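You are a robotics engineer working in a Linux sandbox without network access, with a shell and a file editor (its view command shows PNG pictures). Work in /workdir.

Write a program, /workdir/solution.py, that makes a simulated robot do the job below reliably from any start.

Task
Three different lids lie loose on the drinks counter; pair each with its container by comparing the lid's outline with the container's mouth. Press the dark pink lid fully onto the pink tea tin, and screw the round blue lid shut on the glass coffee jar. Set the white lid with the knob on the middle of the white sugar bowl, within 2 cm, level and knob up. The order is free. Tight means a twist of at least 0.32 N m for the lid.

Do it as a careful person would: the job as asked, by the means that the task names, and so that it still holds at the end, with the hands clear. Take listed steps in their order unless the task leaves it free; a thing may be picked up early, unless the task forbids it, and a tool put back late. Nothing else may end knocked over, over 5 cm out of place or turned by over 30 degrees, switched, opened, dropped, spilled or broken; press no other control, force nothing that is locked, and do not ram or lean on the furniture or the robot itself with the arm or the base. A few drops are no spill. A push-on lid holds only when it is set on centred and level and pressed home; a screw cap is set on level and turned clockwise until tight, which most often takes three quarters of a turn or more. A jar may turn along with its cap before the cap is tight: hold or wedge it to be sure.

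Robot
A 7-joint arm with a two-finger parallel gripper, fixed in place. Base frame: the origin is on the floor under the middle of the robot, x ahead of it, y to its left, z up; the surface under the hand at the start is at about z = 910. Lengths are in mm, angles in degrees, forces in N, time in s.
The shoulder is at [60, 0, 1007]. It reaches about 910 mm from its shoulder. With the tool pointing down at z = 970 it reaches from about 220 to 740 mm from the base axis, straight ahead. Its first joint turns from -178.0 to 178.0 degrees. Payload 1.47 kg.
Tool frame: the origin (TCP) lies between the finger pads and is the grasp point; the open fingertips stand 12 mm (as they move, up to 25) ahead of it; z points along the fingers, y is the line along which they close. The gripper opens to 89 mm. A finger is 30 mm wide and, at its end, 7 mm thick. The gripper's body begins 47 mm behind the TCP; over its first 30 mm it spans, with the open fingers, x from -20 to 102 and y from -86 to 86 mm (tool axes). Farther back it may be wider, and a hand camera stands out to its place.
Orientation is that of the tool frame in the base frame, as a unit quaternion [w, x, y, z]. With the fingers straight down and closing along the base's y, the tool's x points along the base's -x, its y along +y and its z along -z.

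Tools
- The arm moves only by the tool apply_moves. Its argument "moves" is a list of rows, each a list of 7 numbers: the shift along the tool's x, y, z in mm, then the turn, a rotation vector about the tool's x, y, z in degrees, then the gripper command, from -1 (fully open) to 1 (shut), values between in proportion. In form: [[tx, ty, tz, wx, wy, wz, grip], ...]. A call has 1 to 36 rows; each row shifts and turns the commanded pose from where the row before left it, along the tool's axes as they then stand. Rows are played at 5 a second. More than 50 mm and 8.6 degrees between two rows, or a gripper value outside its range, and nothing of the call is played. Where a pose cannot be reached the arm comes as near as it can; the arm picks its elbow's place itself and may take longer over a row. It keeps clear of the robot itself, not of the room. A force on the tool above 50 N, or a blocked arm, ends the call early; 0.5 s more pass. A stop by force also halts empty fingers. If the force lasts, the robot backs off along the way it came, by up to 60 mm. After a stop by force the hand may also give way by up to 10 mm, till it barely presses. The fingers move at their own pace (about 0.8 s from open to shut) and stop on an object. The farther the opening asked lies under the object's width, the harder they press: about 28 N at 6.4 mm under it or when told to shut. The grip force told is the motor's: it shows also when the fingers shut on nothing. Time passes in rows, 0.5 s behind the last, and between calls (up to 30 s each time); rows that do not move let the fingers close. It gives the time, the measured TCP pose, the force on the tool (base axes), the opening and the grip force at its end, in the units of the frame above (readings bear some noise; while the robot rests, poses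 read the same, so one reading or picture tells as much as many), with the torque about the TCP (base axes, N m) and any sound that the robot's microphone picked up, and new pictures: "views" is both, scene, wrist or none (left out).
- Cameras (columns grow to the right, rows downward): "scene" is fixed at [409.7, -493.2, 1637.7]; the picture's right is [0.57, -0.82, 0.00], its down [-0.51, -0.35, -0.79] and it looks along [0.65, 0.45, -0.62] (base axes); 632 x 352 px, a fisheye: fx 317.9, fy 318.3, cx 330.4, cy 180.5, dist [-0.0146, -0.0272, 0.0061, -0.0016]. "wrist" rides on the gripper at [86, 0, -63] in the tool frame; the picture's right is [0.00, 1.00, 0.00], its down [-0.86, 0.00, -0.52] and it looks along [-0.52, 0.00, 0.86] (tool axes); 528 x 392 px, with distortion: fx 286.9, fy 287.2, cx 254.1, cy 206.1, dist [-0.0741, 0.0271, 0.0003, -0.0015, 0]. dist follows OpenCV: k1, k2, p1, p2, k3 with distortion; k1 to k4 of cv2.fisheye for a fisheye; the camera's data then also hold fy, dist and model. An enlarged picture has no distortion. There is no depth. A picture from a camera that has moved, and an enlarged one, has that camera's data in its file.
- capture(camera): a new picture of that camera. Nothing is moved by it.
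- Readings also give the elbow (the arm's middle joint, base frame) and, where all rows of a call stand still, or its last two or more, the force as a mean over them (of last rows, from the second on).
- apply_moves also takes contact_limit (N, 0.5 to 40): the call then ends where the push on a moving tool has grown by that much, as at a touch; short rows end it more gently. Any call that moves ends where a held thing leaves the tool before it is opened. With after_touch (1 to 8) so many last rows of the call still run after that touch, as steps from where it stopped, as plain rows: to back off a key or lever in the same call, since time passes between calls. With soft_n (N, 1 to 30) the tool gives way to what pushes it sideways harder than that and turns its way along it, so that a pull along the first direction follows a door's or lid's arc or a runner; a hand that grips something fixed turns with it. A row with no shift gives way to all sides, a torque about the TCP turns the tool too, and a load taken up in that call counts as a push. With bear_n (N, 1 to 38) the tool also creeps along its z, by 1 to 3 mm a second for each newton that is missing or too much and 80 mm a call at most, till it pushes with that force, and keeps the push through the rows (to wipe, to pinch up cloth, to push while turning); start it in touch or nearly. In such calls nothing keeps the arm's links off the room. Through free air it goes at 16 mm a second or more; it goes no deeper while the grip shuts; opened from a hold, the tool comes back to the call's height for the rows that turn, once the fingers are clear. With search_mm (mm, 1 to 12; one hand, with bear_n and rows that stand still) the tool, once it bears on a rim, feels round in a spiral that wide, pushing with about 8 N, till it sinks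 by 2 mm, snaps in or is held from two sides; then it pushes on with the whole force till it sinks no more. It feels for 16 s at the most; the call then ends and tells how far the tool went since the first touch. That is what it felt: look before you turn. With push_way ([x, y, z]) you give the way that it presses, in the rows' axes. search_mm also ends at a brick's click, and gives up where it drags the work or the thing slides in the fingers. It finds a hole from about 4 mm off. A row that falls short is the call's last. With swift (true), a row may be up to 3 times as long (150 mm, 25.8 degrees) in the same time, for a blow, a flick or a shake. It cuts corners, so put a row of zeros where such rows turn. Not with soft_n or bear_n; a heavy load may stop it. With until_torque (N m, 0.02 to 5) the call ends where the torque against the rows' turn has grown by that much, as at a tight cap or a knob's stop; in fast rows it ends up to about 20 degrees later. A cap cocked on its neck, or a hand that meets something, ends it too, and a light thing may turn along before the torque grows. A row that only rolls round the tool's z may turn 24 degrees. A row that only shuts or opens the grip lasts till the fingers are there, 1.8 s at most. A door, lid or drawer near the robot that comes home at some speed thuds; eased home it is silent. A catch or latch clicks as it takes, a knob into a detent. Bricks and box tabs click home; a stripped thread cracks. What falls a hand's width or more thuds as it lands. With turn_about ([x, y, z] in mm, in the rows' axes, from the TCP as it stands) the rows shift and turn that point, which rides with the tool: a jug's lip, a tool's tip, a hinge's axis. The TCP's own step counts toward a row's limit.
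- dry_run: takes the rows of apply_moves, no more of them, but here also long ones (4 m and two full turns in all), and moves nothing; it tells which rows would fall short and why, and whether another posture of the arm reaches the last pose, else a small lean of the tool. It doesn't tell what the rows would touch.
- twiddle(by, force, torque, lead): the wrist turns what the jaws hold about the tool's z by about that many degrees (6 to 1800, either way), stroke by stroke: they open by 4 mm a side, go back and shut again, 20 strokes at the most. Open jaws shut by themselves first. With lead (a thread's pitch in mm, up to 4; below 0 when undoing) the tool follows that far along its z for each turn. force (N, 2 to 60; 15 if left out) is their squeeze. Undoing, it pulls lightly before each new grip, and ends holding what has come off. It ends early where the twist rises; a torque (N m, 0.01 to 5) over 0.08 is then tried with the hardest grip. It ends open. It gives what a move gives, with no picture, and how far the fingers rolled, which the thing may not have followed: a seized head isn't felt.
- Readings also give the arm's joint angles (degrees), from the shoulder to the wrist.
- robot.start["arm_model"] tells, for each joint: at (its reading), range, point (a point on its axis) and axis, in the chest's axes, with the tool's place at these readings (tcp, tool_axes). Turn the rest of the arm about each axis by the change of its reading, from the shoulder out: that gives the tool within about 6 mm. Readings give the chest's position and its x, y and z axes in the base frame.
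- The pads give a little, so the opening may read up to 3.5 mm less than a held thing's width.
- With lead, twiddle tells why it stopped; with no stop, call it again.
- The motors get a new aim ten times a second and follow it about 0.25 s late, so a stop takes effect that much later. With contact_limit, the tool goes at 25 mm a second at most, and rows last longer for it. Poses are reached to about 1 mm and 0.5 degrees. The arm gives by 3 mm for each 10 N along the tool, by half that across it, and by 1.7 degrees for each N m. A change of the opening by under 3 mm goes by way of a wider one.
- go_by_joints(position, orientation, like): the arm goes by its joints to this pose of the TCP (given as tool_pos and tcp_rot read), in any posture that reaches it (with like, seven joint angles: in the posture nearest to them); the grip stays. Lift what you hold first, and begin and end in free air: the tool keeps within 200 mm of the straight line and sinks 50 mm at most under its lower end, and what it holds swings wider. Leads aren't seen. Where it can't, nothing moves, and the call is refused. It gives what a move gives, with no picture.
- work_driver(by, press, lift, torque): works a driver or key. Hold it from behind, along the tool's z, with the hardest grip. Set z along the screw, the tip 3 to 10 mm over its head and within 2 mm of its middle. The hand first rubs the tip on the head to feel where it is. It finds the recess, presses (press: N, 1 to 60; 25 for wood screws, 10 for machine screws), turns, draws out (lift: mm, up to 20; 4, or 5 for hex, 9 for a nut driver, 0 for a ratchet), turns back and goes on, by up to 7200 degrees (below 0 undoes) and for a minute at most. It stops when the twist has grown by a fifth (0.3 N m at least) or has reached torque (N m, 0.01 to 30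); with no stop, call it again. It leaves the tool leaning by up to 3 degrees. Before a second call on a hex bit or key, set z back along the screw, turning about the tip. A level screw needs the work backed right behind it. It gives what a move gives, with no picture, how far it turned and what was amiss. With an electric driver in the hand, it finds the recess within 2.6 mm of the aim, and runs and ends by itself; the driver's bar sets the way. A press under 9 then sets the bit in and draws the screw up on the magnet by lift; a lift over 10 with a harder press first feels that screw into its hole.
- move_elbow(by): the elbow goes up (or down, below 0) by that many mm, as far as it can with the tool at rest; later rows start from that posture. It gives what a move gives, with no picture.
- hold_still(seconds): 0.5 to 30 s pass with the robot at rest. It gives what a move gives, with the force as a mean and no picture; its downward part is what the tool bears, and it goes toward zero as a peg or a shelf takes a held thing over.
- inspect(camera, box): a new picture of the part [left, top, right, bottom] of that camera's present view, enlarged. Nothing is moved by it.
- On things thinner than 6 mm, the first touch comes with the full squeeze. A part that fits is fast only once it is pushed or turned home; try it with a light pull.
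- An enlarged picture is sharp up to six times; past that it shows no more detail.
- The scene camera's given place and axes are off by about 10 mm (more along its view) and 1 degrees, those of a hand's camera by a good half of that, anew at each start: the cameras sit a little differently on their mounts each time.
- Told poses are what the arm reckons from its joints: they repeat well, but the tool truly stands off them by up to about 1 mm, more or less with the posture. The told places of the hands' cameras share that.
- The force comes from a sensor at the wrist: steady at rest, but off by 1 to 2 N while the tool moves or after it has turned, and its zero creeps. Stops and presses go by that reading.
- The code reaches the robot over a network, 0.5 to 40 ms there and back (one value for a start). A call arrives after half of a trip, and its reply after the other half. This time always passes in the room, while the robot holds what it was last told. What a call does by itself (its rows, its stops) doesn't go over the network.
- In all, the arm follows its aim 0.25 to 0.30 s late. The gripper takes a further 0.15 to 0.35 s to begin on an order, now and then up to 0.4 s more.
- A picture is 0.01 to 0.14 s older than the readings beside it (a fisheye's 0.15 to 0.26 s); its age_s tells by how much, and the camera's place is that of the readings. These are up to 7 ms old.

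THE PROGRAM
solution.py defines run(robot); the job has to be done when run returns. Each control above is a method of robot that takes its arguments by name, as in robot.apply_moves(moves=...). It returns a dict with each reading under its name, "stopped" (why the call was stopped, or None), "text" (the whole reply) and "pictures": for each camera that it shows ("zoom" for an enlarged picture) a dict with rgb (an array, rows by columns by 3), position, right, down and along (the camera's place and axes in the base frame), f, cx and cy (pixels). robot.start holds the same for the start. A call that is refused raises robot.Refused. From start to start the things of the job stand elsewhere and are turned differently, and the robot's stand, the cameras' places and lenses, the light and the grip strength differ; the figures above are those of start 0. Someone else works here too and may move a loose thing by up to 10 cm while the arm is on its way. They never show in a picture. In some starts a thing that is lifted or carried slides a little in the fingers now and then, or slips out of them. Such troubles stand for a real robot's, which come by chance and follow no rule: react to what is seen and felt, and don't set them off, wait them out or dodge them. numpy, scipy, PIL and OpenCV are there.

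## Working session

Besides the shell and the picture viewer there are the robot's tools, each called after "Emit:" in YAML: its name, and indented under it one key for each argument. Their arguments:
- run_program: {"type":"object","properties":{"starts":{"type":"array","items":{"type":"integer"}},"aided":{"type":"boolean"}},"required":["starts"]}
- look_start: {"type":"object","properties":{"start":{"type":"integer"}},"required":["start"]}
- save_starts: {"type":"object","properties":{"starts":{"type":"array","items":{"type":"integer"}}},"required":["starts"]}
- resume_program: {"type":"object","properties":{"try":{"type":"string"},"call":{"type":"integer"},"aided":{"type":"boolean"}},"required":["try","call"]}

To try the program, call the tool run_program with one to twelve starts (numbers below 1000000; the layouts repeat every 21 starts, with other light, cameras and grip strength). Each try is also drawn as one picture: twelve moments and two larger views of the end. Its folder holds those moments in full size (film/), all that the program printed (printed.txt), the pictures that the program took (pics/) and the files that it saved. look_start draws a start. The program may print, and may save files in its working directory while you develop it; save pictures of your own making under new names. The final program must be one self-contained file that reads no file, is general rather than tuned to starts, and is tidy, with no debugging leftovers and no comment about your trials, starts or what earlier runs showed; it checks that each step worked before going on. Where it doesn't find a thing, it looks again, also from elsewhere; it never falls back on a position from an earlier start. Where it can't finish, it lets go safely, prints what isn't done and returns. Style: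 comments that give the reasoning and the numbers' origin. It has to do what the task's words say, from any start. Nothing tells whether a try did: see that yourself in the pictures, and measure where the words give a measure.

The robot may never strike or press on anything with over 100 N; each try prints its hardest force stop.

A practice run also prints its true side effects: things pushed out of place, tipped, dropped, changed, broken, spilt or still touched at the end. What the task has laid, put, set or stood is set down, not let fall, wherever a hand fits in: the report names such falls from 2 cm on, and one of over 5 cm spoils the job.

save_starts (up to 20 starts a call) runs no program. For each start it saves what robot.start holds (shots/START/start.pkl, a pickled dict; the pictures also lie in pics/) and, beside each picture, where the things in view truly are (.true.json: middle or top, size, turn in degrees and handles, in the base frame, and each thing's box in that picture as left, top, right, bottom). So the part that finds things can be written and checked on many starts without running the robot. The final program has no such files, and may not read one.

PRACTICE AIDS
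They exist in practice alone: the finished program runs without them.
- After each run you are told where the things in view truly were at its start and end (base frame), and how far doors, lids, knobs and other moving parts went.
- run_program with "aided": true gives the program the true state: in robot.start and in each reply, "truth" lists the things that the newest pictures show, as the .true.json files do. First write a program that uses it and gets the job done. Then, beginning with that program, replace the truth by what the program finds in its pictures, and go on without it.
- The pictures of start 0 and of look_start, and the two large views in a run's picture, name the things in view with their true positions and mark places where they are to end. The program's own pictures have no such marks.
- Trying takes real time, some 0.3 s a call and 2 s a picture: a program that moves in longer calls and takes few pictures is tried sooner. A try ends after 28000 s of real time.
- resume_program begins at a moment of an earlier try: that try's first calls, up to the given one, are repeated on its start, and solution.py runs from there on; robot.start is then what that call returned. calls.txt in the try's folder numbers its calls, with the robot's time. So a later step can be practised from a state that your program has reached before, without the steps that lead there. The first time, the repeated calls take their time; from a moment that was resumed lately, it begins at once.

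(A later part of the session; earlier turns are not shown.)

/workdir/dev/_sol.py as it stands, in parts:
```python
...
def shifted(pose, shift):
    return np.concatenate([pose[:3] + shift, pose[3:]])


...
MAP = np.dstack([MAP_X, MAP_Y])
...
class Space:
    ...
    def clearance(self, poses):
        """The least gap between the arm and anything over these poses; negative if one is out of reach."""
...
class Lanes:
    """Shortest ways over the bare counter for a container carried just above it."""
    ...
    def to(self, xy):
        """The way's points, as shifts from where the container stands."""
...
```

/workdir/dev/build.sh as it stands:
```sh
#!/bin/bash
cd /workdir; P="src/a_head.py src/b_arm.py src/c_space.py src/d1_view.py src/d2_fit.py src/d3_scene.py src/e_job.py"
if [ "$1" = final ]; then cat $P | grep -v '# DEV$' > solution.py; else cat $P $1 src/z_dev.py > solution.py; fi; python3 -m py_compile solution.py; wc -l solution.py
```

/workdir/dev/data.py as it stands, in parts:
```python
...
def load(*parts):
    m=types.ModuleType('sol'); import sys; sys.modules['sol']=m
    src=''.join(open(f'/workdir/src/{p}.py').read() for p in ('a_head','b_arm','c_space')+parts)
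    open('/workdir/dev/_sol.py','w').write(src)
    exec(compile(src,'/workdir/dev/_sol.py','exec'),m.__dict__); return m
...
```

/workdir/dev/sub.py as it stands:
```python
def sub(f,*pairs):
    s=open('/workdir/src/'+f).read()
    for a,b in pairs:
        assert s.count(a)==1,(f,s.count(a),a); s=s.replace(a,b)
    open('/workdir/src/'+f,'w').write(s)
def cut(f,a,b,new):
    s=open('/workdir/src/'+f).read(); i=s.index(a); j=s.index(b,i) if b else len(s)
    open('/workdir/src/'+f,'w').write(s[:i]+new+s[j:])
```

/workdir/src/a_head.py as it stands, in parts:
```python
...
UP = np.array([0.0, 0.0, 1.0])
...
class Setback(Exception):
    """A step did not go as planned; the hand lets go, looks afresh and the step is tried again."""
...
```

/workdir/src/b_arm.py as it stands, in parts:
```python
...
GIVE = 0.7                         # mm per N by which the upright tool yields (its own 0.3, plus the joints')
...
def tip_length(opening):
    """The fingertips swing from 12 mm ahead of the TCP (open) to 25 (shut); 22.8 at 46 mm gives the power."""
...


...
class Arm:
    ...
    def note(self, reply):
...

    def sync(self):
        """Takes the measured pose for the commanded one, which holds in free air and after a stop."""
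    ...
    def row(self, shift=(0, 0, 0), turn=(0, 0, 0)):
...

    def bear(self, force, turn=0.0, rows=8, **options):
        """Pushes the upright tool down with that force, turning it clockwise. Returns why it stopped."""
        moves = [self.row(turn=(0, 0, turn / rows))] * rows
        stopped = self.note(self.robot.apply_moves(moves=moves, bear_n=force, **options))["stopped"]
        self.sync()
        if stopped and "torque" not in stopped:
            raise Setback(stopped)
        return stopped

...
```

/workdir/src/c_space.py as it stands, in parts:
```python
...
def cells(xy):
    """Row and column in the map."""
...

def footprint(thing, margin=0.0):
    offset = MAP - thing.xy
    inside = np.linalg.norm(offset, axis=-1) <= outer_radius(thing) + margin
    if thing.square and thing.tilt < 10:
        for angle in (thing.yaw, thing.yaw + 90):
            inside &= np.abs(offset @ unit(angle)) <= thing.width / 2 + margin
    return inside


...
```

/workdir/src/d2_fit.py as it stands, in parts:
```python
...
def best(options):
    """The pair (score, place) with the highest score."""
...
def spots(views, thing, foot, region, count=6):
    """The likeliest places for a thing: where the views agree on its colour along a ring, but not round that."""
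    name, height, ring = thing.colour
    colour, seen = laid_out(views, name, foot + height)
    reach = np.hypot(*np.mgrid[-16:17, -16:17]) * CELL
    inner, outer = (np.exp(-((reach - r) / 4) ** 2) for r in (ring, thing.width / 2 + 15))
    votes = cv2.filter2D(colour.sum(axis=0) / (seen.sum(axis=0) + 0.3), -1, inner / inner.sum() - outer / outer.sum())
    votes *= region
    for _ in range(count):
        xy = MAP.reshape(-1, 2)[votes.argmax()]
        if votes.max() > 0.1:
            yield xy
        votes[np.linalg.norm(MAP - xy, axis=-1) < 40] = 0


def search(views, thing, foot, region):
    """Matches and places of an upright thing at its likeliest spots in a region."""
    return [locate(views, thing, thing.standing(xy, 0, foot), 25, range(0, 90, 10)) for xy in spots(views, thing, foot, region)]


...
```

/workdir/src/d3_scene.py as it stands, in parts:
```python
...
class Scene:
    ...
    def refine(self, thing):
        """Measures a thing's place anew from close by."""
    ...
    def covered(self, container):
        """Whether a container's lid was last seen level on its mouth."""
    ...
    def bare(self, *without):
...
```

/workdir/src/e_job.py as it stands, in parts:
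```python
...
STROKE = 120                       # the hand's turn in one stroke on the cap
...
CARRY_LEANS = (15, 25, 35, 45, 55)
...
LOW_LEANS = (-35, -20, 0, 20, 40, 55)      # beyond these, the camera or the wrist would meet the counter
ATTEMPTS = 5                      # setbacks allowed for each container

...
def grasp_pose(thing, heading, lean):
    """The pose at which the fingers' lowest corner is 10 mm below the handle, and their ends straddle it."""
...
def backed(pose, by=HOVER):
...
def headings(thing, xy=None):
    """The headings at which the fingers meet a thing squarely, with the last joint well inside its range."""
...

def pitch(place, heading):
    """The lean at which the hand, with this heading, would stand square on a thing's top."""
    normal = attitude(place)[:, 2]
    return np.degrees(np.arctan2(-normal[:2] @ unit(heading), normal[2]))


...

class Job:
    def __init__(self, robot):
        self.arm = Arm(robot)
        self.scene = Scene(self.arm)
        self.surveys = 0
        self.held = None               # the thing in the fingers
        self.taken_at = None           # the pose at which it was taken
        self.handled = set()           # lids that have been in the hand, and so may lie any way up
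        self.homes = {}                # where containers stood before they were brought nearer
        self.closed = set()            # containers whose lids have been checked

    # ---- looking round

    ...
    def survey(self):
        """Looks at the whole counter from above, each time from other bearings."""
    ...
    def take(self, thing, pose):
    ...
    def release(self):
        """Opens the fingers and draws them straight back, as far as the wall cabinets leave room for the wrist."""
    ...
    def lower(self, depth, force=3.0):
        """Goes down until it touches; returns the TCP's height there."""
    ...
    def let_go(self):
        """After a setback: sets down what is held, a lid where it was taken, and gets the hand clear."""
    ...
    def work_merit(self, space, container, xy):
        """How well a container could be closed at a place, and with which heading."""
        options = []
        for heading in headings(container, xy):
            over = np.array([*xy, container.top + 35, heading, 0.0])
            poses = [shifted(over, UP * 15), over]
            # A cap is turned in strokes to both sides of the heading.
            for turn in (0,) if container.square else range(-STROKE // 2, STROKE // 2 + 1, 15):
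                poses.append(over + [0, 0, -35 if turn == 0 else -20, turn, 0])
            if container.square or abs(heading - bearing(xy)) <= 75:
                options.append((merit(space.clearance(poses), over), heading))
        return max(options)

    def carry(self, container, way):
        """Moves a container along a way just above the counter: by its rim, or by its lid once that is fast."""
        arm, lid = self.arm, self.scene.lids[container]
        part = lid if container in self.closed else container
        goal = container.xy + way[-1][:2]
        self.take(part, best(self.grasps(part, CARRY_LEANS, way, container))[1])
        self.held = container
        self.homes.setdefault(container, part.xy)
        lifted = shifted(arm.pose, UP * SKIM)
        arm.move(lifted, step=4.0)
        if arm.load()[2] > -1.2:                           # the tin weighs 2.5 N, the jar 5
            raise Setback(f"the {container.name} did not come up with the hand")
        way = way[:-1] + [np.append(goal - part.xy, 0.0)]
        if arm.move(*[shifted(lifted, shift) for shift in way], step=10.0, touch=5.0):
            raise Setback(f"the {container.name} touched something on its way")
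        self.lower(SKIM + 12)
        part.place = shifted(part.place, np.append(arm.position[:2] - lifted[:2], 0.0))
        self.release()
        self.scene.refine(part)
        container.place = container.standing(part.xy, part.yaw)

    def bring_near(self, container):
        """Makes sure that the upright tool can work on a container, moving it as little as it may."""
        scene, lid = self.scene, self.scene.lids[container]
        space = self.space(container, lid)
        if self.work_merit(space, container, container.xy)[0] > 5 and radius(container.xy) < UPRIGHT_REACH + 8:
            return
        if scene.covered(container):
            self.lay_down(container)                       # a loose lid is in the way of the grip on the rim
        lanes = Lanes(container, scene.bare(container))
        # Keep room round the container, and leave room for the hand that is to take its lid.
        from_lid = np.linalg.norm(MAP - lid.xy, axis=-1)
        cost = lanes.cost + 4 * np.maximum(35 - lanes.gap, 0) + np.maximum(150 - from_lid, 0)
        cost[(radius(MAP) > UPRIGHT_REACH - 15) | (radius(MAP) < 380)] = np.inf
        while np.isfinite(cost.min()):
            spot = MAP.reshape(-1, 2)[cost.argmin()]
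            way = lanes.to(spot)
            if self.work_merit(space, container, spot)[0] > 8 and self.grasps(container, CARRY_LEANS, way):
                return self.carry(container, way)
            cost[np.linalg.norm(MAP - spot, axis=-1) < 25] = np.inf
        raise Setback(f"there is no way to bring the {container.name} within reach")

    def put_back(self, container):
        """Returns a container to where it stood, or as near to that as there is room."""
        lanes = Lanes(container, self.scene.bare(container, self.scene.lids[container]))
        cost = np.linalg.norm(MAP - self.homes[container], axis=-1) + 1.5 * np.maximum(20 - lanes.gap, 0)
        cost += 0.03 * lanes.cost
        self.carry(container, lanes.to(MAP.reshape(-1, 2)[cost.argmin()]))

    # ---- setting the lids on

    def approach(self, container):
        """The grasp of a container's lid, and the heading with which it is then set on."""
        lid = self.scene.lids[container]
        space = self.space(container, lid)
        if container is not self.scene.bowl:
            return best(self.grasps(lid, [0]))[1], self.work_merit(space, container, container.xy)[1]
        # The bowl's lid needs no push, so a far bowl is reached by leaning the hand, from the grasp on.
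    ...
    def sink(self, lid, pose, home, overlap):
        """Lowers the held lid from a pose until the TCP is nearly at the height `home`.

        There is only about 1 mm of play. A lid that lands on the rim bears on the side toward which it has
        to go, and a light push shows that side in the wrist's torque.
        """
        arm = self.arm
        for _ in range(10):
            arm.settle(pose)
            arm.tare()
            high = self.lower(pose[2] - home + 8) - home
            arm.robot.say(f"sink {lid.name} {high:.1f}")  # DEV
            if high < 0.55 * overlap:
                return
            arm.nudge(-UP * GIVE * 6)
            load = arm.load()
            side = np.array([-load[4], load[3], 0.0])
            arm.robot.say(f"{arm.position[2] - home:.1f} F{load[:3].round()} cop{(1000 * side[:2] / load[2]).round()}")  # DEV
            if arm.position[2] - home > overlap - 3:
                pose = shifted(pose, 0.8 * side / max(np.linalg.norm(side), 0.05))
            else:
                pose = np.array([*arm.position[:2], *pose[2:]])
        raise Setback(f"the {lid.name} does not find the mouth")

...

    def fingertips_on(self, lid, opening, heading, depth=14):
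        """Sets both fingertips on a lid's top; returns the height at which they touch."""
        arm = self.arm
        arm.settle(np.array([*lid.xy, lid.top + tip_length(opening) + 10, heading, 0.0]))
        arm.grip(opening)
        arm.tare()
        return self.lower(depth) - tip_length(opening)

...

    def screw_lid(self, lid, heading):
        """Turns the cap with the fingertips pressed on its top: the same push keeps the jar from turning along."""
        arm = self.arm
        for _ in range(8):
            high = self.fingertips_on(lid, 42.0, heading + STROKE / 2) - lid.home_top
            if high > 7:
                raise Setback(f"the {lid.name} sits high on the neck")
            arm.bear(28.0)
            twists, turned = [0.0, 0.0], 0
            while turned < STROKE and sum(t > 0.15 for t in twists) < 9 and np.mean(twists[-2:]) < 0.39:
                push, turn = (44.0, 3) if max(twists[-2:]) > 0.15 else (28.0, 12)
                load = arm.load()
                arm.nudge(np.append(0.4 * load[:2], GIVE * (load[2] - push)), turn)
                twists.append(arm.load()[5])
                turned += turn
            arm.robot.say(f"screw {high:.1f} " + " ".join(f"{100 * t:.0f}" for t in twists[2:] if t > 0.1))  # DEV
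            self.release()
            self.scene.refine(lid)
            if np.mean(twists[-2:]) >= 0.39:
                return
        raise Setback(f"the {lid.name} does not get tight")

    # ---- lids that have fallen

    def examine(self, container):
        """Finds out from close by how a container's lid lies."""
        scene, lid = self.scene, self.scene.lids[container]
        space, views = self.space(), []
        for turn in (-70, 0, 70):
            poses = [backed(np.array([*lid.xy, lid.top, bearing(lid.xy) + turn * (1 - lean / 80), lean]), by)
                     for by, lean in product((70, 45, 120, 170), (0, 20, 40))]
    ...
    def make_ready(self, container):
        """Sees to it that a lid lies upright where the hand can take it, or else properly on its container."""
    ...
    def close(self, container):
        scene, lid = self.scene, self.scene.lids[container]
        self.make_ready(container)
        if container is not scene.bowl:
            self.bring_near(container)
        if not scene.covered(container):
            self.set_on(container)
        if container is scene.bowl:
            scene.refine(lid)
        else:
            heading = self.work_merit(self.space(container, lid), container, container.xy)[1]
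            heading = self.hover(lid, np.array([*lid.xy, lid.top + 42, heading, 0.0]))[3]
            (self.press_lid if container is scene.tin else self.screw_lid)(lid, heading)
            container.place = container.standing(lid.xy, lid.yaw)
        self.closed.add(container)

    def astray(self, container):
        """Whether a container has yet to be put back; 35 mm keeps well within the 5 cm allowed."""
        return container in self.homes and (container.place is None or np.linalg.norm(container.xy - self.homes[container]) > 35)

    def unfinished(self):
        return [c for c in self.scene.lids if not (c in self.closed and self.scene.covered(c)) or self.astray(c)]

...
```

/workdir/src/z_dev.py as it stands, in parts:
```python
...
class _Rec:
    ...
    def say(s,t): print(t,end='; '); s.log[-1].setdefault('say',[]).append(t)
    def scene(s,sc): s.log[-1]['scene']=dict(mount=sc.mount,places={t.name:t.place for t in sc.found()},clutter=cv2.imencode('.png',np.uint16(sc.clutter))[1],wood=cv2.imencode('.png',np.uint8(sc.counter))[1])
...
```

Emit:
resume_program:
  try: "024_start10"
  call: 166
  aided: true

```text
start 10: the program ran to its end; ended at 332 s after 42 calls; force stops 0; side effects: coffee jar/cap is still touched; picture: runs/028_start10/film.png
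truly, at the start (base frame, mm): tea tin middle [597.0, 175.0, 966.0], turned -42.0 degrees; sugar bowl lid middle [282.0, 319.0, 928.0], turned -176.0 degrees; sugar bowl middle [505.0, 304.0, 942.0], turned 23.0 degrees; coffee jar middle [677.0, 298.0, 991.0], turned -52.0 degrees; paper cup middle [206.0, 458.0, 965.0], turned -25.0 degrees; lid middle [390.0, 190.0, 923.0], turned 135.0 degrees
truly, at the end (base frame, mm): tea tin middle [598.0, 175.0, 966.0], turned -42.0 degrees; sugar bowl lid middle [506.0, 305.0, 986.0], turned 163.0 degrees; sugar bowl middle [505.0, 304.0, 942.0], turned 23.0 degrees; coffee jar middle [616.0, 51.0, 992.0], turned -53.0 degrees; lid middle [617.0, 51.0, 1064.0], turned -89.0 degrees; lid middle [598.0, 175.0, 1017.0], turned 138.0 degrees; kitchen scale middle [757.0, -21.0, 919.0], turned -45.0 degrees
truly, parts that move: left drinks counter cupboard door turns from 0 (shut) to 94 (open) degrees: 0 at the start, 0 to 0 on the way, 0 at the end
12 [ 0.02  0.01  0.08 -0.01  0.08  0.07  0.07  0.06  0.06] 0.055 [0.0, 0.02, 0.05] o 26.8 jar [616.0, 51.0] -52.0 rel 45.0 [ 0.1 -0.2] 
28 [0.03 0.01 0.07 0.08 0.08 0.06 0.08 0.07 0.07] 0.073 [-0.01, 0.01, 0.06] o 27.6 jar [616.0, 51.0] -53.0 rel 18.0 [-0.1 -0.1] 
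45 [0.06 0.06 0.08 0.08 0.07 0.07 0.07 0.07 0.07] 0.072 [-0.27, 0.14, 0.06] o 30.8 jar [616.0, 51.0] -53.0 rel 350.0 [-0.8 -2. ] 
12 [-0.01  0.    0.05  0.06  0.06  0.07  0.05  0.06  0.07] 0.062 [0.0, 0.08, 0.06] o 27.2 jar [616.0, 51.0] -53.0 rel 324.0 [-1.9 -1.7] 
cpu 1
```

```bash
cd /workdir/dev && cat > replay.py <<'E'
from data import *
S=load('d1_view','d2_fit','d3_scene','e_job')
def job_at(run,i):
    L=pickle.load(open(f'../runs/{run}/log.pkl','rb'))
    d=[e['scene'] for e in L[:i+1] if 'scene' in e][-1]
    r=[e['reply'] for e in L[:i+1] if 'tool_pos' in e['reply']][-1]
    J=S.Job(types.SimpleNamespace(start=r)); sc=J.scene
    sc.mount=d['mount']; sc.clutter=cv2.imdecode(d['clutter'],-1).astype(float); sc.counter=cv2.imdecode(d['wood'],-1)>0
    for t in (*sc.lids,*sc.lids.values()): t.place=d['places'].get(t.name)
    return J,L
E
cat > t1.py <<'E'
from replay import *
J,L=job_at('024_start1',130); sc=J.scene
print([(i,{k:v[:4].round() for k,v in e['scene']['places'].items() if k in('tea tin','pink lid','coffee jar')}) for i,e in enumerate(L) if 'scene' in e][:4])
home=[e['scene'] for e in L if 'scene' in e][0]['places']['tea tin'][:2]
c=sc.tin; lid=sc.lids[c]
lanes=S.Lanes(c,sc.bare(c,lid)); cost=np.linalg.norm(S.MAP-home,axis=-1)+1.5*np.maximum(20-lanes.gap,0)+.03*lanes.cost
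way=lanes.to(S.MAP.reshape(-1,2)[cost.argmin()]); print(np.array(way)[:,:2].T)
for part in (lid,c):
  space=J.space(lid,c)
  for h in S.headings(part):
    for lean in (0,15,25,35,45,55):
        p=S.grasp_pose(part,h,lean)
        print(part.name,round(h),lean,[round(space.clearance([q])) for q in [p,S.backed(p,27),S.backed(p)]],[round(space.clearance([S.shifted(p,s+S.UP*12)])) for s in way])
E
python3 t1.py; python3 maps.py all 024_start1 >/dev/null
```

```text
[(26, {'tea tin': array([709., 386., 966.,  13.]), 'coffee jar': array([544., 191., 992.,   0.]), 'pink lid': array([479.,  84., 919.,  46.])}), (59, {'tea tin': array([709., 386., 966.,  13.]), 'coffee jar': array([544., 191., 992.,   0.]), 'pink lid': array([479.,  84., 919.,  45.])}), (125, {'tea tin': array([539., 315., 966.,  14.]), 'coffee jar': array([544., 191., 992.,   0.]), 'pink lid': array([ 538.,  314., 1017.,   13.])}), (229, {'tea tin': array([538., 315., 966.,  13.]), 'coffee jar': array([545., 187., 992.,   0.]), 'pink lid': array([ 538.,  314., 1017.,   13.])})]
[[ 11.18  26.18  51.18  81.18 111.18 141.18 171.18]
 [  0.49   0.49  10.49  25.49  40.49  55.49  70.49]]
pink lid 13 0 [3, 14, 30] [13, 16, 37, -100, -100, -100, -100]
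pink lid 13 15 [-1, 11, 27] [7, 10, 25, 54, 85, -100, -100]
pink lid 13 25 [2, 12, 26] [6, 6, 19, 46, 77, 86, 54]
pink lid 13 35 [-3, 14, 27] [1, -1, 11, 35, 66, 97, 72]
pink lid 13 45 [1, 15, 28] [-2, -6, 4, 28, 58, 75, 74]
pink lid 13 55 [5, 16, 28] [-6, -10, -4, 20, 50, 56, 49]
pink lid 103 0 [16, 18, 36] [23, 33, 46, -100, -100, -100, -100]
pink lid 103 15 [36, 49, 52] [46, 45, 51, 65, -100, -100, -100]
pink lid 103 25 [22, 37, 43] [33, 33, 36, 50, -100, -100, -100]
pink lid 103 35 [5, 20, 29] [19, 21, 29, 45, 67, -100, -100]
pink lid 103 45 [-10, 3, 16] [3, 7, 17, 34, 56, -100, -100]
pink lid 103 55 [-27, -12, 0] [-15, -12, 6, 23, 46, -100, -100]
pink lid -77 0 [-6, 20, 48] [7, 9, 28, -100, -100, -100, -100]
pink lid -77 15 [24, 48, 55] [34, 37, -100, -100, -100, -100, -100]
pink lid -77 25 [37, 37, -100] [48, 53, -100, -100, -100, -100, -100]
pink lid -77 35 [14, 14, -100] [26, -100, -100, -100, -100, -100, -100]
pink lid -77 45 [-10, -100, -100] [-100, -100, -100, -100, -100, -100, -100]
pink lid -77 55 [-28, -100, -100] [-100, -100, -100, -100, -100, -100, -100]
tea tin 14 0 [1, 7, 17] [5, 9, 33, -100, -100, -100, -100]
tea tin 14 15 [-5, 5, 17] [-5, 0, 19, 50, 82, 72, -100]
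tea tin 14 25 [0, 3, 15] [-5, -4, 13, 43, 75, 89, 58]
tea tin 14 35 [-2, 6, 17] [-6, -10, 6, 33, 64, 82, 75]
tea tin 14 45 [1, 12, 23] [-4, -9, 2, 27, 57, 61, 58]
tea tin 14 55 [5, 16, 27] [-2, -10, -5, 18, 47, 48, 40]
tea tin 104 0 [16, 16, 22] [23, 33, 46, -100, -100, -100, -100]
tea tin 104 15 [24, 38, 47] [32, 34, 42, 57, -100, -100, -100]
tea tin 104 25 [8, 19, 29] [18, 22, 32, 47, -100, -100, -100]
tea tin 104 35 [-12, 3, 13] [0, 3, 21, 38, 61, -100, -100]
tea tin 104 45 [-28, -13, -4] [-18, -12, 9, 33, 56, -100, -100]
tea tin 104 55 [-42, -32, -20] [-34, -27, -2, 24, 39, -100, -100]
tea tin -76 0 [-11, 1, 29] [-6, -2, 22, -100, -100, -100, -100]
tea tin -76 15 [11, 32, 58] [19, 23, 39, -100, -100, -100, -100]
tea tin -76 25 [28, 31, 26] [37, 39, -100, -100, -100, -100, -100]
tea tin -76 35 [2, 2, -100] [12, 22, -100, -100, -100, -100, -100]
tea tin -76 45 [-21, -100, -100] [-6, -100, -100, -100, -100, -100, -100]
tea tin -76 55 [-42, -100, -100] [-100, -100, -100, -100, -100, -100, -100]
```

View /workdir/dev/m.png

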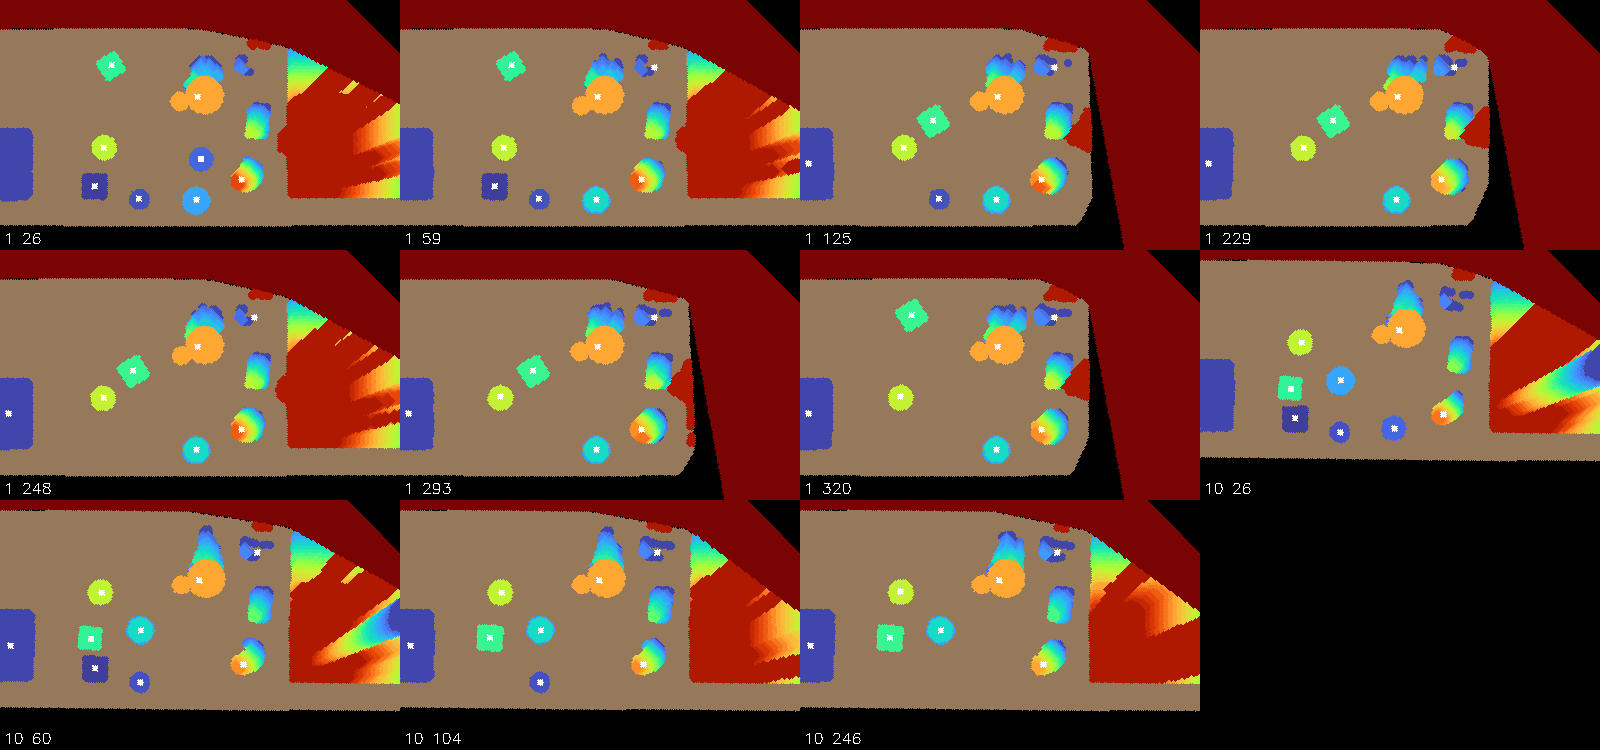

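```bash
cd /workdir/dev && cat > e1.py <<'E'
from sub import *
cut('b_arm.py','    def bear(self','','''    def bear(self, force):
        """Pushes the upright tool down with that force."""
        stopped = self.note(self.robot.apply_moves(moves=[self.row()] * 8, bear_n=force))["stopped"]
        self.sync()
        if stopped:
            raise Setback(stopped)

    def nudge(self, shift, turn=(0, 0, 0)):
        """A small step from the commanded pose, which under load lies well beyond the measured one."""
        half = self.row(self.axes.T @ shift / 2, np.divide(turn, 2))
        stopped = self.note(self.robot.apply_moves(moves=[half] * 2, turn_about=[0, 0, tip_length(self.opening)]))["stopped"]
        self.sync()
        # Half-open fingertips that come off a lid's top are reported like a thing that has slipped out.
        if stopped and not (self.opening and "left the tool" in stopped):
            raise Setback(stopped)

    def comply(self, push, turn=0.0):
        """Steps toward a push and turns clockwise, while giving way sideways and in tilt to keep the push centred.

        0.4 mm for each N and a degree for each N m are less than the arm yields by itself, so the steps converge.
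        """
        load = self.load()
        self.nudge(np.append(0.4 * load[:2], GIVE * (load[2] - push)), self.axes.T @ [*load[3:5], 0] + turn * UP)

    def ease(self):
        """Takes the push off, so that the hand does not lurch when it lets go."""
        for _ in range(5):
            if self.load()[2] < 3:
                break
            self.comply(0.15 * self.load()[2])


''')
sub('c_space.py',('''def footprint(thing''','''def cheapest(cost, apart=25.0):
    """The map's spots in the order of their cost, and so far apart."""
    while np.isfinite(cost.min()):
        spot = MAP.reshape(-1, 2)[cost.argmin()]
        yield spot
        cost = np.where(np.linalg.norm(MAP - spot, axis=-1) < apart, np.inf, cost)


def footprint(thing'''))
cut('d2_fit.py','    votes *= region\n','\n\ndef search','''    return islice(cheapest(np.where(region & (votes > 0.1), -votes, np.inf), 40), count)
''')
sub('e_job.py',("part = lid if container in self.closed else container\n        goal = container.xy + way[-1][:2]\n        self.take(part, best(self.grasps(part, CARRY_LEANS, way, container))[1])",
'''part = lid if self.scene.covered(container) else container
        # Where no one grasp serves the whole way, it goes as far as one does; the rest follows with a new grasp.
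        while len(way) > 1 and not self.grasps(part, CARRY_LEANS, way, container):
            way = way[:-1]
        goal = container.xy + way[-1][:2]
        self.take(part, best(self.grasps(part, CARRY_LEANS, way, container))[1])'''))
cut('e_job.py','''        while np.isfinite(cost.min()):
            spot = MAP.reshape(-1, 2)[cost.argmin()]
            way = lanes.to(spot)''','    # ---- setting the lids on','''        options = []
        for spot in cheapest(cost):
            way, work = lanes.to(spot), self.work_merit(space, container, spot)[0]
            grasps = self.grasps(container, CARRY_LEANS, way) if work > 8 else []
            if grasps:
                options.append((work + best(grasps)[0] - cost[cells(spot)] / 5, way))
            if len(options) == 8:
                break
        if not options:
            raise Setback(f"there is no way to bring the {container.name} within reach")
        self.carry(container, best(options)[1])

    def put_back(self, container):
        """Returns a container to where it stood, or as near to that as there is room."""
        lanes = Lanes(container, self.scene.bare(container, self.scene.lids[container]))
        off = np.linalg.norm(MAP - self.homes[container], axis=-1)
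        spot = next(cheapest(off + 1.5 * np.maximum(20 - lanes.gap, 0) + 0.03 * lanes.cost))
        if np.linalg.norm(spot - container.xy) < 10:
            raise Setback(f"the {container.name}'s way back is blocked")
        self.carry(container, lanes.to(spot))

''')
cut('e_job.py','    def screw_lid','    # ---- lids that have fallen','''    def screw_lid(self, lid, heading):
        """Turns the cap with the fingertips pressed on its top: the same push holds the jar on the counter.

        The thread runs at 0.06 N m and then stiffens by 0.02 N m a degree. Under 45 N (the arm stops at 50) the
        jar stands firm up to about 0.4 N m. That much is aimed for, and never less than 0.35, which exceeds
        the 0.32 asked for by three times the readings' noise.
        """
        arm, snug, enough = self.arm, False, 0.40
        for _ in range(8):
            high = self.fingertips_on(lid, 28.0, heading + STROKE / 2) - lid.home_top
            if high > 7:
                raise Setback(f"the {lid.name} sits high on the neck")
            arm.bear(28.0)
            twists, turned = [0.0], 0
            while turned < STROKE and max(twists) < 0.42 and not (snug and max(twists[-3:]) < max(twists)):
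                turn = 3 if snug else 10
                arm.comply(45.0 if snug else 28.0, turn)
                twists.append(arm.load()[5])
                snug, turned = snug or twists[-1] > 0.14, turned + turn
            arm.robot.say(f"screw {high:.1f} " + " ".join(f"{100 * t:.0f}" for t in twists if t > 0.1))  # DEV
            self.release()
            self.scene.refine(lid)
            # A loose cap stands 3 mm high and sinks by 4.3 mm a turn; one that is tight higher up is jammed.
            if max(twists) >= enough and high - 4.3 * turned / 360 < 2.2:
                return
            snug = max(twists[-3:]) > 0.14
            enough = max(enough - 0.025 * (max(twists) > 0.3), 0.35)
        raise Setback(f"the {lid.name} does not get tight")

''')
sub('e_job.py',("heading, depth=14):","heading):"),("return self.lower(depth) - tip","return self.lower(20) - tip"),("self.lower(pose[2] - home + 8)","self.lower(pose[2] - home + 12)"),
('''        while np.isfinite(cost.min()):
            spot = MAP.reshape(-1, 2)[cost.argmin()]
            pose =''','''        for spot in cheapest(cost):
            pose ='''),("            cost[np.linalg.norm(MAP - spot, axis=-1) < 25] = np.inf\n",""))
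cut('e_job.py','    def unfinished(self)','','''    def is_open(self, container):
        return not (container in self.closed and self.scene.covered(container))

    def next_step(self):
        """The container that has given the least trouble, and what is due for it. One that is given up still goes back."""
        for container in sorted(self.setbacks, key=self.setbacks.get):
            if self.is_open(container) and self.setbacks[container] < ATTEMPTS:
                return container, self.close
            if self.astray(container) and self.setbacks[container] < ATTEMPTS + 3:
                return container, self.put_back
        return None, None


def run(robot):
    job = Job(robot)
    for _ in range(4 * ATTEMPTS):
        container = None
        try:
            job.survey()                                   # the last one is the final check
            container, step = job.next_step()
            if not step:
                break
            step(container)
        except (Setback, robot.Refused) as why:
            print(f"Setback: {why}")
            robot.say(f"@{len(robot.log)}")  # DEV
            if container:
                job.setbacks[container] += 1
            with suppress(Setback, robot.Refused):
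                job.let_go()
    for container in job.setbacks:
        if job.is_open(container):
            print(f"Not done: the {container.name} is not closed")
        if job.astray(container):
            print(f"Not done: the {container.name} is not back in its place")
''')
sub('e_job.py',('''        scene, lid = self.scene, self.scene.lids[container]
        self.make_ready(container)''','''        scene, lid = self.scene, self.scene.lids[container]
        require_seen(container, lid)
        self.closed.discard(container)
        self.make_ready(container)'''),
('''        self.closed.add(container)
''','''        self.closed.add(container)
        if self.astray(container):
            self.put_back(container)
'''),
('''as near to that as there is room."""
''','''as near to that as there is room."""
        require_seen(container)
'''),
('''class Job:
''','''def require_seen(*things):
    for thing in things:
        if thing.place is None:
            raise Setback(f"the {thing.name} is not to be seen")


class Job:
'''),
('''have been checked
''','''have been checked
        self.setbacks = dict.fromkeys(self.scene.lids, 0)
'''),("ATTEMPTS = 5                      #","ATTEMPTS = 6                       #"))
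E
python3 e1.py && ./build.sh
```

```text
1466 solution.py
```

Emit:
run_program:
  starts: [9,11,12,13,14,15,16,17,18,19,20]
  aided: true

```text
start 9: the program ran to its end; ended at 457 s after 274 calls; force stops 0; side effects: none; picture: runs/029_start9/film.png
truly, at the start (base frame, mm): tea tin middle [687.0, 374.0, 966.0], turned 136.0 degrees; sugar bowl lid middle [289.0, 508.0, 928.0], turned -15.0 degrees; sugar bowl middle [430.0, 385.0, 942.0], turned -58.0 degrees; coffee jar middle [638.0, 540.0, 991.0], turned -162.0 degrees; lid middle [321.0, 264.0, 923.0], turned 135.0 degrees; lid middle [448.0, 194.0, 919.0], turned 135.0 degrees
truly, at the end (base frame, mm): tea tin middle [684.0, 375.0, 966.0], turned 135.0 degrees; sugar bowl lid middle [446.0, 292.0, 986.0], turned -73.0 degrees; sugar bowl middle [447.0, 291.0, 942.0], turned -58.0 degrees; coffee jar middle [639.0, 540.0, 991.0], turned -169.0 degrees; kitchen scale tare button middle [593.0, -50.0, 929.0], slid to -0.0 (shut 0.0, open 2.0)
truly, parts that move: kitchen scale tare button slides from 0 (shut) to 2 (open) mm: -0 at the start, -0 to -0 on the way, -0 at the end
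Setback: the sugar bowl is not where it was
@29; sink pink lid 1.0; press 1.8 snap; sink blue lid 3.4; screw 2.8 ; screw 1.8 ; screw 0.4 14 25 31 39 44; sink white lid 0.2; cpu 68

start 11: the program ran to its end; ended at 194 s after 166 calls; force stops 0; side effects: none; picture: runs/029_start11/film.png
truly, at the start (base frame, mm): tea tin middle [386.0, -598.0, 966.0], turned 3.0 degrees; sugar bowl lid middle [334.0, -159.0, 928.0], turned 69.0 degrees; sugar bowl middle [320.0, -440.0, 942.0], turned -162.0 degrees; coffee jar middle [598.0, -605.0, 991.0], turned 153.0 degrees; lid middle [197.0, -369.0, 919.0], turned 45.0 degrees; kitchen scale tare button middle [21.0, -523.0, 929.0], slid to -0.0 (shut 0.0, open 2.0); kitchen scale middle [120.0, -544.0, 919.0], turned -135.0 degrees; lid middle [267.0, -242.0, 923.0], turned 45.0 degrees
truly, at the end (base frame, mm): tea tin middle [386.0, -598.0, 966.0], turned 3.0 degrees; sugar bowl lid middle [319.0, -441.0, 986.0], turned -14.0 degrees; sugar bowl middle [320.0, -440.0, 942.0], turned -162.0 degrees; coffee jar middle [598.0, -605.0, 991.0], turned 153.0 degrees; lid middle [267.0, -242.0, 923.0], turned 45.0 degrees; paper cup middle [536.0, -58.0, 965.0], turned -115.0 degrees
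truly, parts that move: kitchen scale tare button slides from 0 (shut) to 2 (open) mm: -0 at the start, -0 to -0 on the way, -0 at the end
ck: a pose was out of reach
@92; Setback: a pose was out of reach
@96; Setback: a pose was out of reach
@100; Setback: a pose was out of reach
@106; Setback: a pose was out of reach
@112; Setback: a pose was out of reach
@116; Setback: a pose was out of reach
@122; Setback: a pose was out of reach
@126; Setback: a pose was out of reach
@130; Setback: a pose was out of reach
@134; Setback: a pose was out of reach
@140; Setback: a pose was out of reach
@144; Setback: a pose was out of reach
@148; Setback: a pose was out of reach
@154; Setback: a pose was out of reach
@158; Setback: a pose was out of reach
@164; Not done: the tea tin is not closed
Not done: the coffee jar is not closed
cpu 21

start 12: the program ran to its end; ended at 500 s after 296 calls; force stops 0; side effects: none; picture: runs/029_start12/film.png
truly, at the start (base frame, mm): tea tin middle [549.0, -248.0, 966.0], turned -17.0 degrees; sugar bowl lid middle [645.0, 93.0, 928.0], turned -39.0 degrees; sugar bowl middle [698.0, -15.0, 942.0], turned -112.0 degrees; coffee jar middle [688.0, -395.0, 991.0], turned 137.0 degrees; kitchen scale tare button middle [233.0, -310.0, 929.0], slid to -0.0 (shut 0.0, open 2.0); kitchen scale middle [332.0, -332.0, 919.0], turned -135.0 degrees
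truly, at the end (base frame, mm): tea tin middle [549.0, -248.0, 966.0], turned -17.0 degrees; sugar bowl lid middle [698.0, -16.0, 986.0], turned -84.0 degrees; sugar bowl middle [698.0, -15.0, 942.0], turned -112.0 degrees; coffee jar middle [689.0, -396.0, 991.0], turned 130.0 degrees; kitchen scale tare button middle [233.0, -310.0, 929.0], slid to -0.0 (shut 0.0, open 2.0)
truly, parts that move: kitchen scale tare button slides from 0 (shut) to 2 (open) mm: -0 at the start, -0 to -0 on the way, -0 at the end; right wall cupboard cupboard door turns from 0 (shut) to 94 (open) degrees: 0 at the start, 0 to 0 on the way, 0 at the end
Setback: stopped in row 9: the held thing left the tool; the commanded pose is now the measured one
@35; sink pink lid 0.6; press 1.5 snap; sink blue lid 20.4; 20.3 F[ 0. -0.  5.] cop[-24.  28.]; sink blue lid 19.8; 16.0 F[-0.  0. -0.] cop[-7000.  6000.]; sink blue lid 20.5; 16.1 F[-0.  0.  0.] cop[ 1667. -1333.]; sink blue lid 0.9; screw 2.5 ; screw 1.1 ; screw -0.1 22 25 31 39 45; examine white lid 1.00 tilt 180 foot -21.1; Setback: the white lid is not where it was
@240; examine white lid 1.00 tilt 1 foot -0.7; sink white lid -0.8; cpu 77

start 13: the program ran to its end; ended at 453 s after 281 calls; force stops 0; side effects: none; picture: runs/029_start13/film.png
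truly, at the start (base frame, mm): tea tin middle [646.0, 308.0, 966.0], turned 86.0 degrees; sugar bowl lid middle [182.0, 404.0, 928.0], turned -138.0 degrees; sugar bowl middle [469.0, 421.0, 942.0], turned 139.0 degrees; coffee jar middle [620.0, 527.0, 991.0], turned -62.0 degrees; lid middle [441.0, 186.0, 919.0], turned 135.0 degrees; lid middle [313.0, 257.0, 923.0], turned 135.0 degrees
truly, at the end (base frame, mm): tea tin middle [645.0, 306.0, 966.0], turned 86.0 degrees; sugar bowl lid middle [469.0, 421.0, 986.0], turned -150.0 degrees; sugar bowl middle [469.0, 421.0, 942.0], turned 139.0 degrees; coffee jar middle [620.0, 524.0, 991.0], turned -69.0 degrees; kitchen scale tare button middle [593.0, -50.0, 929.0], slid to -0.0 (shut 0.0, open 2.0)
truly, parts that move: kitchen scale tare button slides from 0 (shut) to 2 (open) mm: -0 at the start, -0 to -0 on the way, -0 at the end
sink white lid 0.4; sink pink lid 1.2; press 2.0 snap; Setback: the coffee jar touched something on its way
@143; sink blue lid 22.1; 18.2 F[-0. -0.  0.] cop[67. 44.]; sink blue lid 3.0; screw 3.1 ; screw 2.0 ; screw 0.5 18 30 34 39 41 48; cpu 74

start 14: the program ran to its end; ended at 512 s after 312 calls; force stops 0; side effects: none; picture: runs/029_start14/film.png
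truly, at the start (base frame, mm): tea tin middle [634.0, 286.0, 966.0], turned 28.0 degrees; sugar bowl lid middle [221.0, 499.0, 928.0], turned 33.0 degrees; sugar bowl middle [327.0, 398.0, 942.0], turned -94.0 degrees; coffee jar middle [567.0, 382.0, 991.0], turned 7.0 degrees; paper cup middle [57.0, 537.0, 965.0], turned -25.0 degrees; lid middle [241.0, 268.0, 923.0], turned 135.0 degrees; water jug middle [340.0, 622.0, 1015.0], turned -65.0 degrees
truly, at the end (base frame, mm): tea tin middle [634.0, 286.0, 966.0], turned 28.0 degrees; sugar bowl lid middle [282.0, 371.0, 986.0], turned -12.0 degrees; sugar bowl middle [281.0, 371.0, 942.0], turned -95.0 degrees; coffee jar middle [570.0, 380.0, 991.0], turned 6.0 degrees; paper cup middle [57.0, 537.0, 965.0], turned -25.0 degrees
truly, parts that move: third wall cupboard cupboard door turns from 0 (shut) to 94 (open) degrees: 0 at the start, 0 to 0 on the way, 0 at the end; kitchen scale tare button slides from 0 (shut) to 2 (open) mm: -0 at the start, -0 to -0 on the way, -0 at the end; spray bottle trigger turns from 0 (shut) to 20 (open) degrees: -0 at the start, -0 to -0 on the way, -0 at the end
Setback: the sugar bowl is not where it was
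@29; Setback: there is no way to bring the tea tin within reach
@47; sink blue lid 23.0; 18.1 F[-0.  0.  0.] cop[ 300. -400.]; sink blue lid 23.4; 22.1 F[-0.  1.  1.] cop[44. 44.]; sink blue lid 3.3; screw 3.2 ; screw 1.8 ; screw 0.7 20 19 30 38 43; sink white lid 0.7; Setback: there is no way to bring the tea tin within reach
@226; Setback: there is no way to bring the tea tin within reach
@243; Setback: there is no way to bring the tea tin within reach
@260; Setback: there is no way to bring the tea tin within reach
@279; Setback: there is no way to bring the tea tin within reach
@296; Not done: the tea tin is not closed
cpu 167

start 15: the program ran to its end; ended at 518 s after 310 calls; force stops 0; side effects: none; picture: runs/029_start15/film.png
truly, at the start (base frame, mm): tea tin middle [588.0, -351.0, 966.0], turned 58.0 degrees; sugar bowl lid middle [634.0, 92.0, 928.0], turned 52.0 degrees; sugar bowl middle [720.0, -246.0, 942.0], turned 117.0 degrees; coffee jar middle [712.0, -444.0, 991.0], turned -103.0 degrees; kitchen scale tare button middle [233.0, -310.0, 929.0], slid to -0.0 (shut 0.0, open 2.0); kitchen scale middle [332.0, -332.0, 919.0], turned -135.0 degrees; lid middle [470.0, -159.0, 919.0], turned 45.0 degrees
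truly, at the end (base frame, mm): tea tin middle [586.0, -352.0, 966.0], turned 58.0 degrees; sugar bowl lid middle [720.0, -246.0, 986.0], turned 23.0 degrees; sugar bowl middle [720.0, -246.0, 942.0], turned 117.0 degrees; coffee jar middle [712.0, -448.0, 991.0], turned -119.0 degrees; kitchen scale tare button middle [233.0, -310.0, 929.0], slid to -0.0 (shut 0.0, open 2.0)
truly, parts that move: kitchen scale tare button slides from 0 (shut) to 2 (open) mm: -0 at the start, -0 to -0 on the way, -0 at the end
sink white lid -0.3; sink pink lid 16.5; 12.5 F[0. 0. 0.] cop[  -0. -159.]; sink pink lid 2.8; press 2.3 snap; Setback: the coffee jar touched something on its way
@138; sink blue lid 5.0; Setback: the blue lid is not where it was
@191; examine blue lid 1.00 tilt 6 foot 137.3; screw 3.3 ; screw 2.2 ; screw 0.5 11 18 28 39 39 39 44; cpu 77

start 16: the program ran to its end; ended at 515 s after 332 calls; force stops 1, the hardest at 58 N; side effects: sugar bowl was pushed out of place; picture: runs/029_start16/film.png
truly, at the start (base frame, mm): tea tin middle [658.0, 308.0, 966.0], turned 43.0 degrees; sugar bowl lid middle [161.0, 479.0, 928.0], turned 134.0 degrees; sugar bowl middle [269.0, 332.0, 942.0], turned 20.0 degrees; coffee jar middle [477.0, 542.0, 991.0], turned -86.0 degrees; lid middle [176.0, 261.0, 923.0], turned 135.0 degrees; lid middle [303.0, 190.0, 919.0], turned 135.0 degrees; paper cup middle [-8.0, 530.0, 965.0], turned -25.0 degrees
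truly, at the end (base frame, mm): tea tin middle [660.0, 312.0, 966.0], turned 43.0 degrees; sugar bowl lid middle [160.0, 484.0, 986.0], turned 138.0 degrees; sugar bowl middle [161.0, 484.0, 942.0], turned 48.0 degrees; coffee jar middle [475.0, 539.0, 991.0], turned -92.0 degrees
truly, parts that move: third wall cupboard cupboard door turns from 0 (shut) to 94 (open) degrees: 0 at the start, 0 to 0 on the way, 0 at the end; kitchen scale tare button slides from 0 (shut) to 2 (open) mm: -0 at the start, -0 to -0 on the way, -0 at the end; spray bottle trigger turns from 0 (shut) to 20 (open) degrees: -0 at the start, -0 to -0 on the way, -0 at the end
 -17.]; sink white lid 5.6; 4.7 F[-1. -1.  6.] cop[ 26. -11.]; sink white lid 5.5; 4.7 F[-1. -0.  6.] cop[ 18. -29.]; sink white lid 5.4; 4.9 F[-0. -1.  7.] cop[18. -9.]; sink white lid 5.3; 5.1 F[-0. -1.  8.] cop[15. -5.]; sink white lid 5.3; 5.1 F[-1.  1.  7.] cop[ -4. -21.]; sink white lid 5.4; 5.2 F[-1.  1.  7.] cop[ 13. -19.]; sink white lid 5.3; 5.2 F[-2. -2.  8.] cop[12. -5.]; sink white lid 5.5; 5.4 F[-0. -1.  7.] cop[-23. -33.]; Setback: the white lid does not find the mouth
@88; sink pink lid 0.1; press 2.0 snap; sink blue lid 22.1; 22.1 F[1. 0. 6.] cop[-43. -30.]; sink blue lid 2.0; screw 3.3 ; screw 2.0 ; screw 0.7 13 32 31 39 45; examine white lid 0.70 tilt 2 foot 57.7; cpu 69

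start 17: the program ran to its end; ended at 437 s after 271 calls; force stops 0; side effects: none; picture: runs/029_start17/film.png
truly, at the start (base frame, mm): tea tin middle [573.0, 221.0, 966.0], turned -172.0 degrees; sugar bowl lid middle [160.0, 297.0, 928.0], turned 8.0 degrees; sugar bowl middle [286.0, 392.0, 942.0], turned 76.0 degrees; coffee jar middle [616.0, 520.0, 991.0], turned -70.0 degrees; lid middle [258.0, 202.0, 923.0], turned 135.0 degrees; lid middle [385.0, 131.0, 919.0], turned 135.0 degrees; paper cup middle [74.0, 470.0, 965.0], turned -25.0 degrees
truly, at the end (base frame, mm): tea tin middle [573.0, 221.0, 966.0], turned -172.0 degrees; sugar bowl lid middle [286.0, 392.0, 986.0], turned -49.0 degrees; sugar bowl middle [286.0, 392.0, 942.0], turned 76.0 degrees; coffee jar middle [614.0, 520.0, 991.0], turned -73.0 degrees; lid middle [573.0, 221.0, 1017.0], turned 98.0 degrees; kitchen scale tare button middle [593.0, -50.0, 929.0], slid to -0.0 (shut 0.0, open 2.0)
truly, parts that move: left drinks counter cupboard door turns from 0 (shut) to 94 (open) degrees: 0 at the start, 0 to 0 on the way, 0 at the end; kitchen scale tare button slides from 0 (shut) to 2 (open) mm: -0 at the start, -0 to -0 on the way, -0 at the end
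sink white lid 0.1; Setback: stopped in row 3: the held thing left the tool; the commanded pose is now the measured one
@73; sink blue lid 3.1; screw 3.3 11; screw 2.1 ; screw 0.8 21 26 31 38 43; examine pink lid 0.94 tilt 1 foot -4.1; sink pink lid 1.7; press 2.2 snap; cpu 68

start 18: the program ran to its end; ended at 456 s after 293 calls; force stops 0; side effects: none; picture: runs/029_start18/film.png
truly, at the start (base frame, mm): tea tin middle [25.0, -707.0, 966.0], turned 171.0 degrees; sugar bowl lid middle [417.0, -335.0, 928.0], turned 175.0 degrees; sugar bowl middle [291.0, -565.0, 942.0], turned -47.0 degrees; coffee jar middle [439.0, -511.0, 991.0], turned -68.0 degrees; lid middle [297.0, -360.0, 923.0], turned 0.0 degrees; lid middle [157.0, -400.0, 919.0], turned 0.0 degrees
truly, at the end (base frame, mm): tea tin middle [25.0, -705.0, 966.0], turned 171.0 degrees; sugar bowl lid middle [291.0, -566.0, 986.0], turned 161.0 degrees; sugar bowl middle [291.0, -565.0, 942.0], turned -47.0 degrees; coffee jar middle [416.0, -504.0, 991.0], turned -73.0 degrees; kitchen scale tare button middle [-155.0, -384.0, 929.0], slid to -0.0 (shut 0.0, open 2.0)
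truly, parts that move: kitchen scale tare button slides from 0 (shut) to 2 (open) mm: -0 at the start, -0 to -0 on the way, -0 at the end; left drinks counter cupboard door turns from 0 (shut) to 94 (open) degrees: 0 at the start, 0 to 0 on the way, 0 at the end; spray bottle trigger turns from 0 (shut) to 20 (open) degrees: -0 at the start, -0 to -0 on the way, -0 at the end
Setback: stopped in row 10: the held thing left the tool; the commanded pose is now the measured one
@36; sink pink lid 1.4; press 2.4 snap; sink blue lid 2.9; screw 3.1 ; screw 2.1 ; screw 0.5 19 24 34 37 38 44; Setback: the coffee jar touched something on its way
@229; examine white lid 1.00 tilt 0 foot -0.3; sink white lid -0.5; cpu 67

start 19: the program ran to its end; ended at 367 s after 231 calls; force stops 0; side effects: none; picture: runs/029_start19/film.png
truly, at the start (base frame, mm): tea tin middle [574.0, 249.0, 966.0], turned -116.0 degrees; sugar bowl lid middle [220.0, 370.0, 928.0], turned 16.0 degrees; sugar bowl middle [369.0, 331.0, 942.0], turned -80.0 degrees; coffee jar middle [566.0, 489.0, 991.0], turned -145.0 degrees; lid middle [305.0, 204.0, 923.0], turned 135.0 degrees; lid middle [432.0, 134.0, 919.0], turned 135.0 degrees; paper cup middle [121.0, 473.0, 965.0], turned -25.0 degrees; water jug middle [403.0, 558.0, 1015.0], turned -65.0 degrees
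truly, at the end (base frame, mm): tea tin middle [573.0, 248.0, 966.0], turned -116.0 degrees; sugar bowl lid middle [369.0, 332.0, 986.0], turned -19.0 degrees; sugar bowl middle [369.0, 331.0, 942.0], turned -80.0 degrees; coffee jar middle [567.0, 489.0, 991.0], turned -147.0 degrees; paper cup middle [121.0, 473.0, 965.0], turned -25.0 degrees
truly, parts that move: kitchen scale tare button slides from 0 (shut) to 2 (open) mm: -0 at the start, -0 to -0 on the way, -0 at the end; right drinks counter cupboard door turns from 0 (shut) to 94 (open) degrees: 0 at the start, 0 to 0 on the way, 0 at the end
sink white lid -0.8; sink pink lid 3.1; press 2.2 snap; sink blue lid 2.6; screw 3.5 ; screw 2.1 ; screw 0.6 15 25 29 39 42; cpu 59

start 20: the program ran to its end; ended at 458 s after 266 calls; force stops 0; side effects: none; picture: runs/029_start20/film.png
truly, at the start (base frame, mm): tea tin middle [659.0, 345.0, 966.0], turned 79.0 degrees; sugar bowl lid middle [145.0, 414.0, 928.0], turned 179.0 degrees; sugar bowl middle [472.0, 354.0, 942.0], turned 23.0 degrees; coffee jar middle [617.0, 571.0, 991.0], turned 151.0 degrees; kitchen scale tare button middle [523.0, 21.0, 929.0], slid to -0.0 (shut 0.0, open 2.0); lid middle [375.0, 191.0, 919.0], turned 135.0 degrees; kitchen scale middle [544.0, 120.0, 919.0], turned -45.0 degrees; lid middle [247.0, 262.0, 923.0], turned 135.0 degrees
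truly, at the end (base frame, mm): tea tin middle [658.0, 344.0, 966.0], turned 79.0 degrees; sugar bowl lid middle [472.0, 354.0, 986.0], turned 142.0 degrees; sugar bowl middle [472.0, 354.0, 942.0], turned 23.0 degrees; coffee jar middle [620.0, 567.0, 991.0], turned 142.0 degrees; paper cup middle [64.0, 530.0, 965.0], turned -25.0 degrees
truly, parts that move: kitchen scale tare button slides from 0 (shut) to 2 (open) mm: -0 at the start, -0 to -0 on the way, -0 at the end; third wall cupboard cupboard door turns from 0 (shut) to 94 (open) degrees: 0 at the start, 0 to 0 on the way, 0 at the end; left drinks counter cupboard door turns from 0 (shut) to 94 (open) degrees: 0 at the start, 0 to 0 on the way, 0 at the end; right drinks counter cupboard door turns from 0 (shut) to 94 (open) degrees: 0 at the start, 0 to 0 on the way, 0 at the end
sink white lid 0.5; sink pink lid 15.8; 15.7 F[-1. -0.  6.] cop[ -5. -38.]; sink pink lid 2.2; press 3.2 snap; sink blue lid 4.0; screw 4.2 ; screw 2.9 ; screw 1.7 14 22 28 40 45; cpu 60
```

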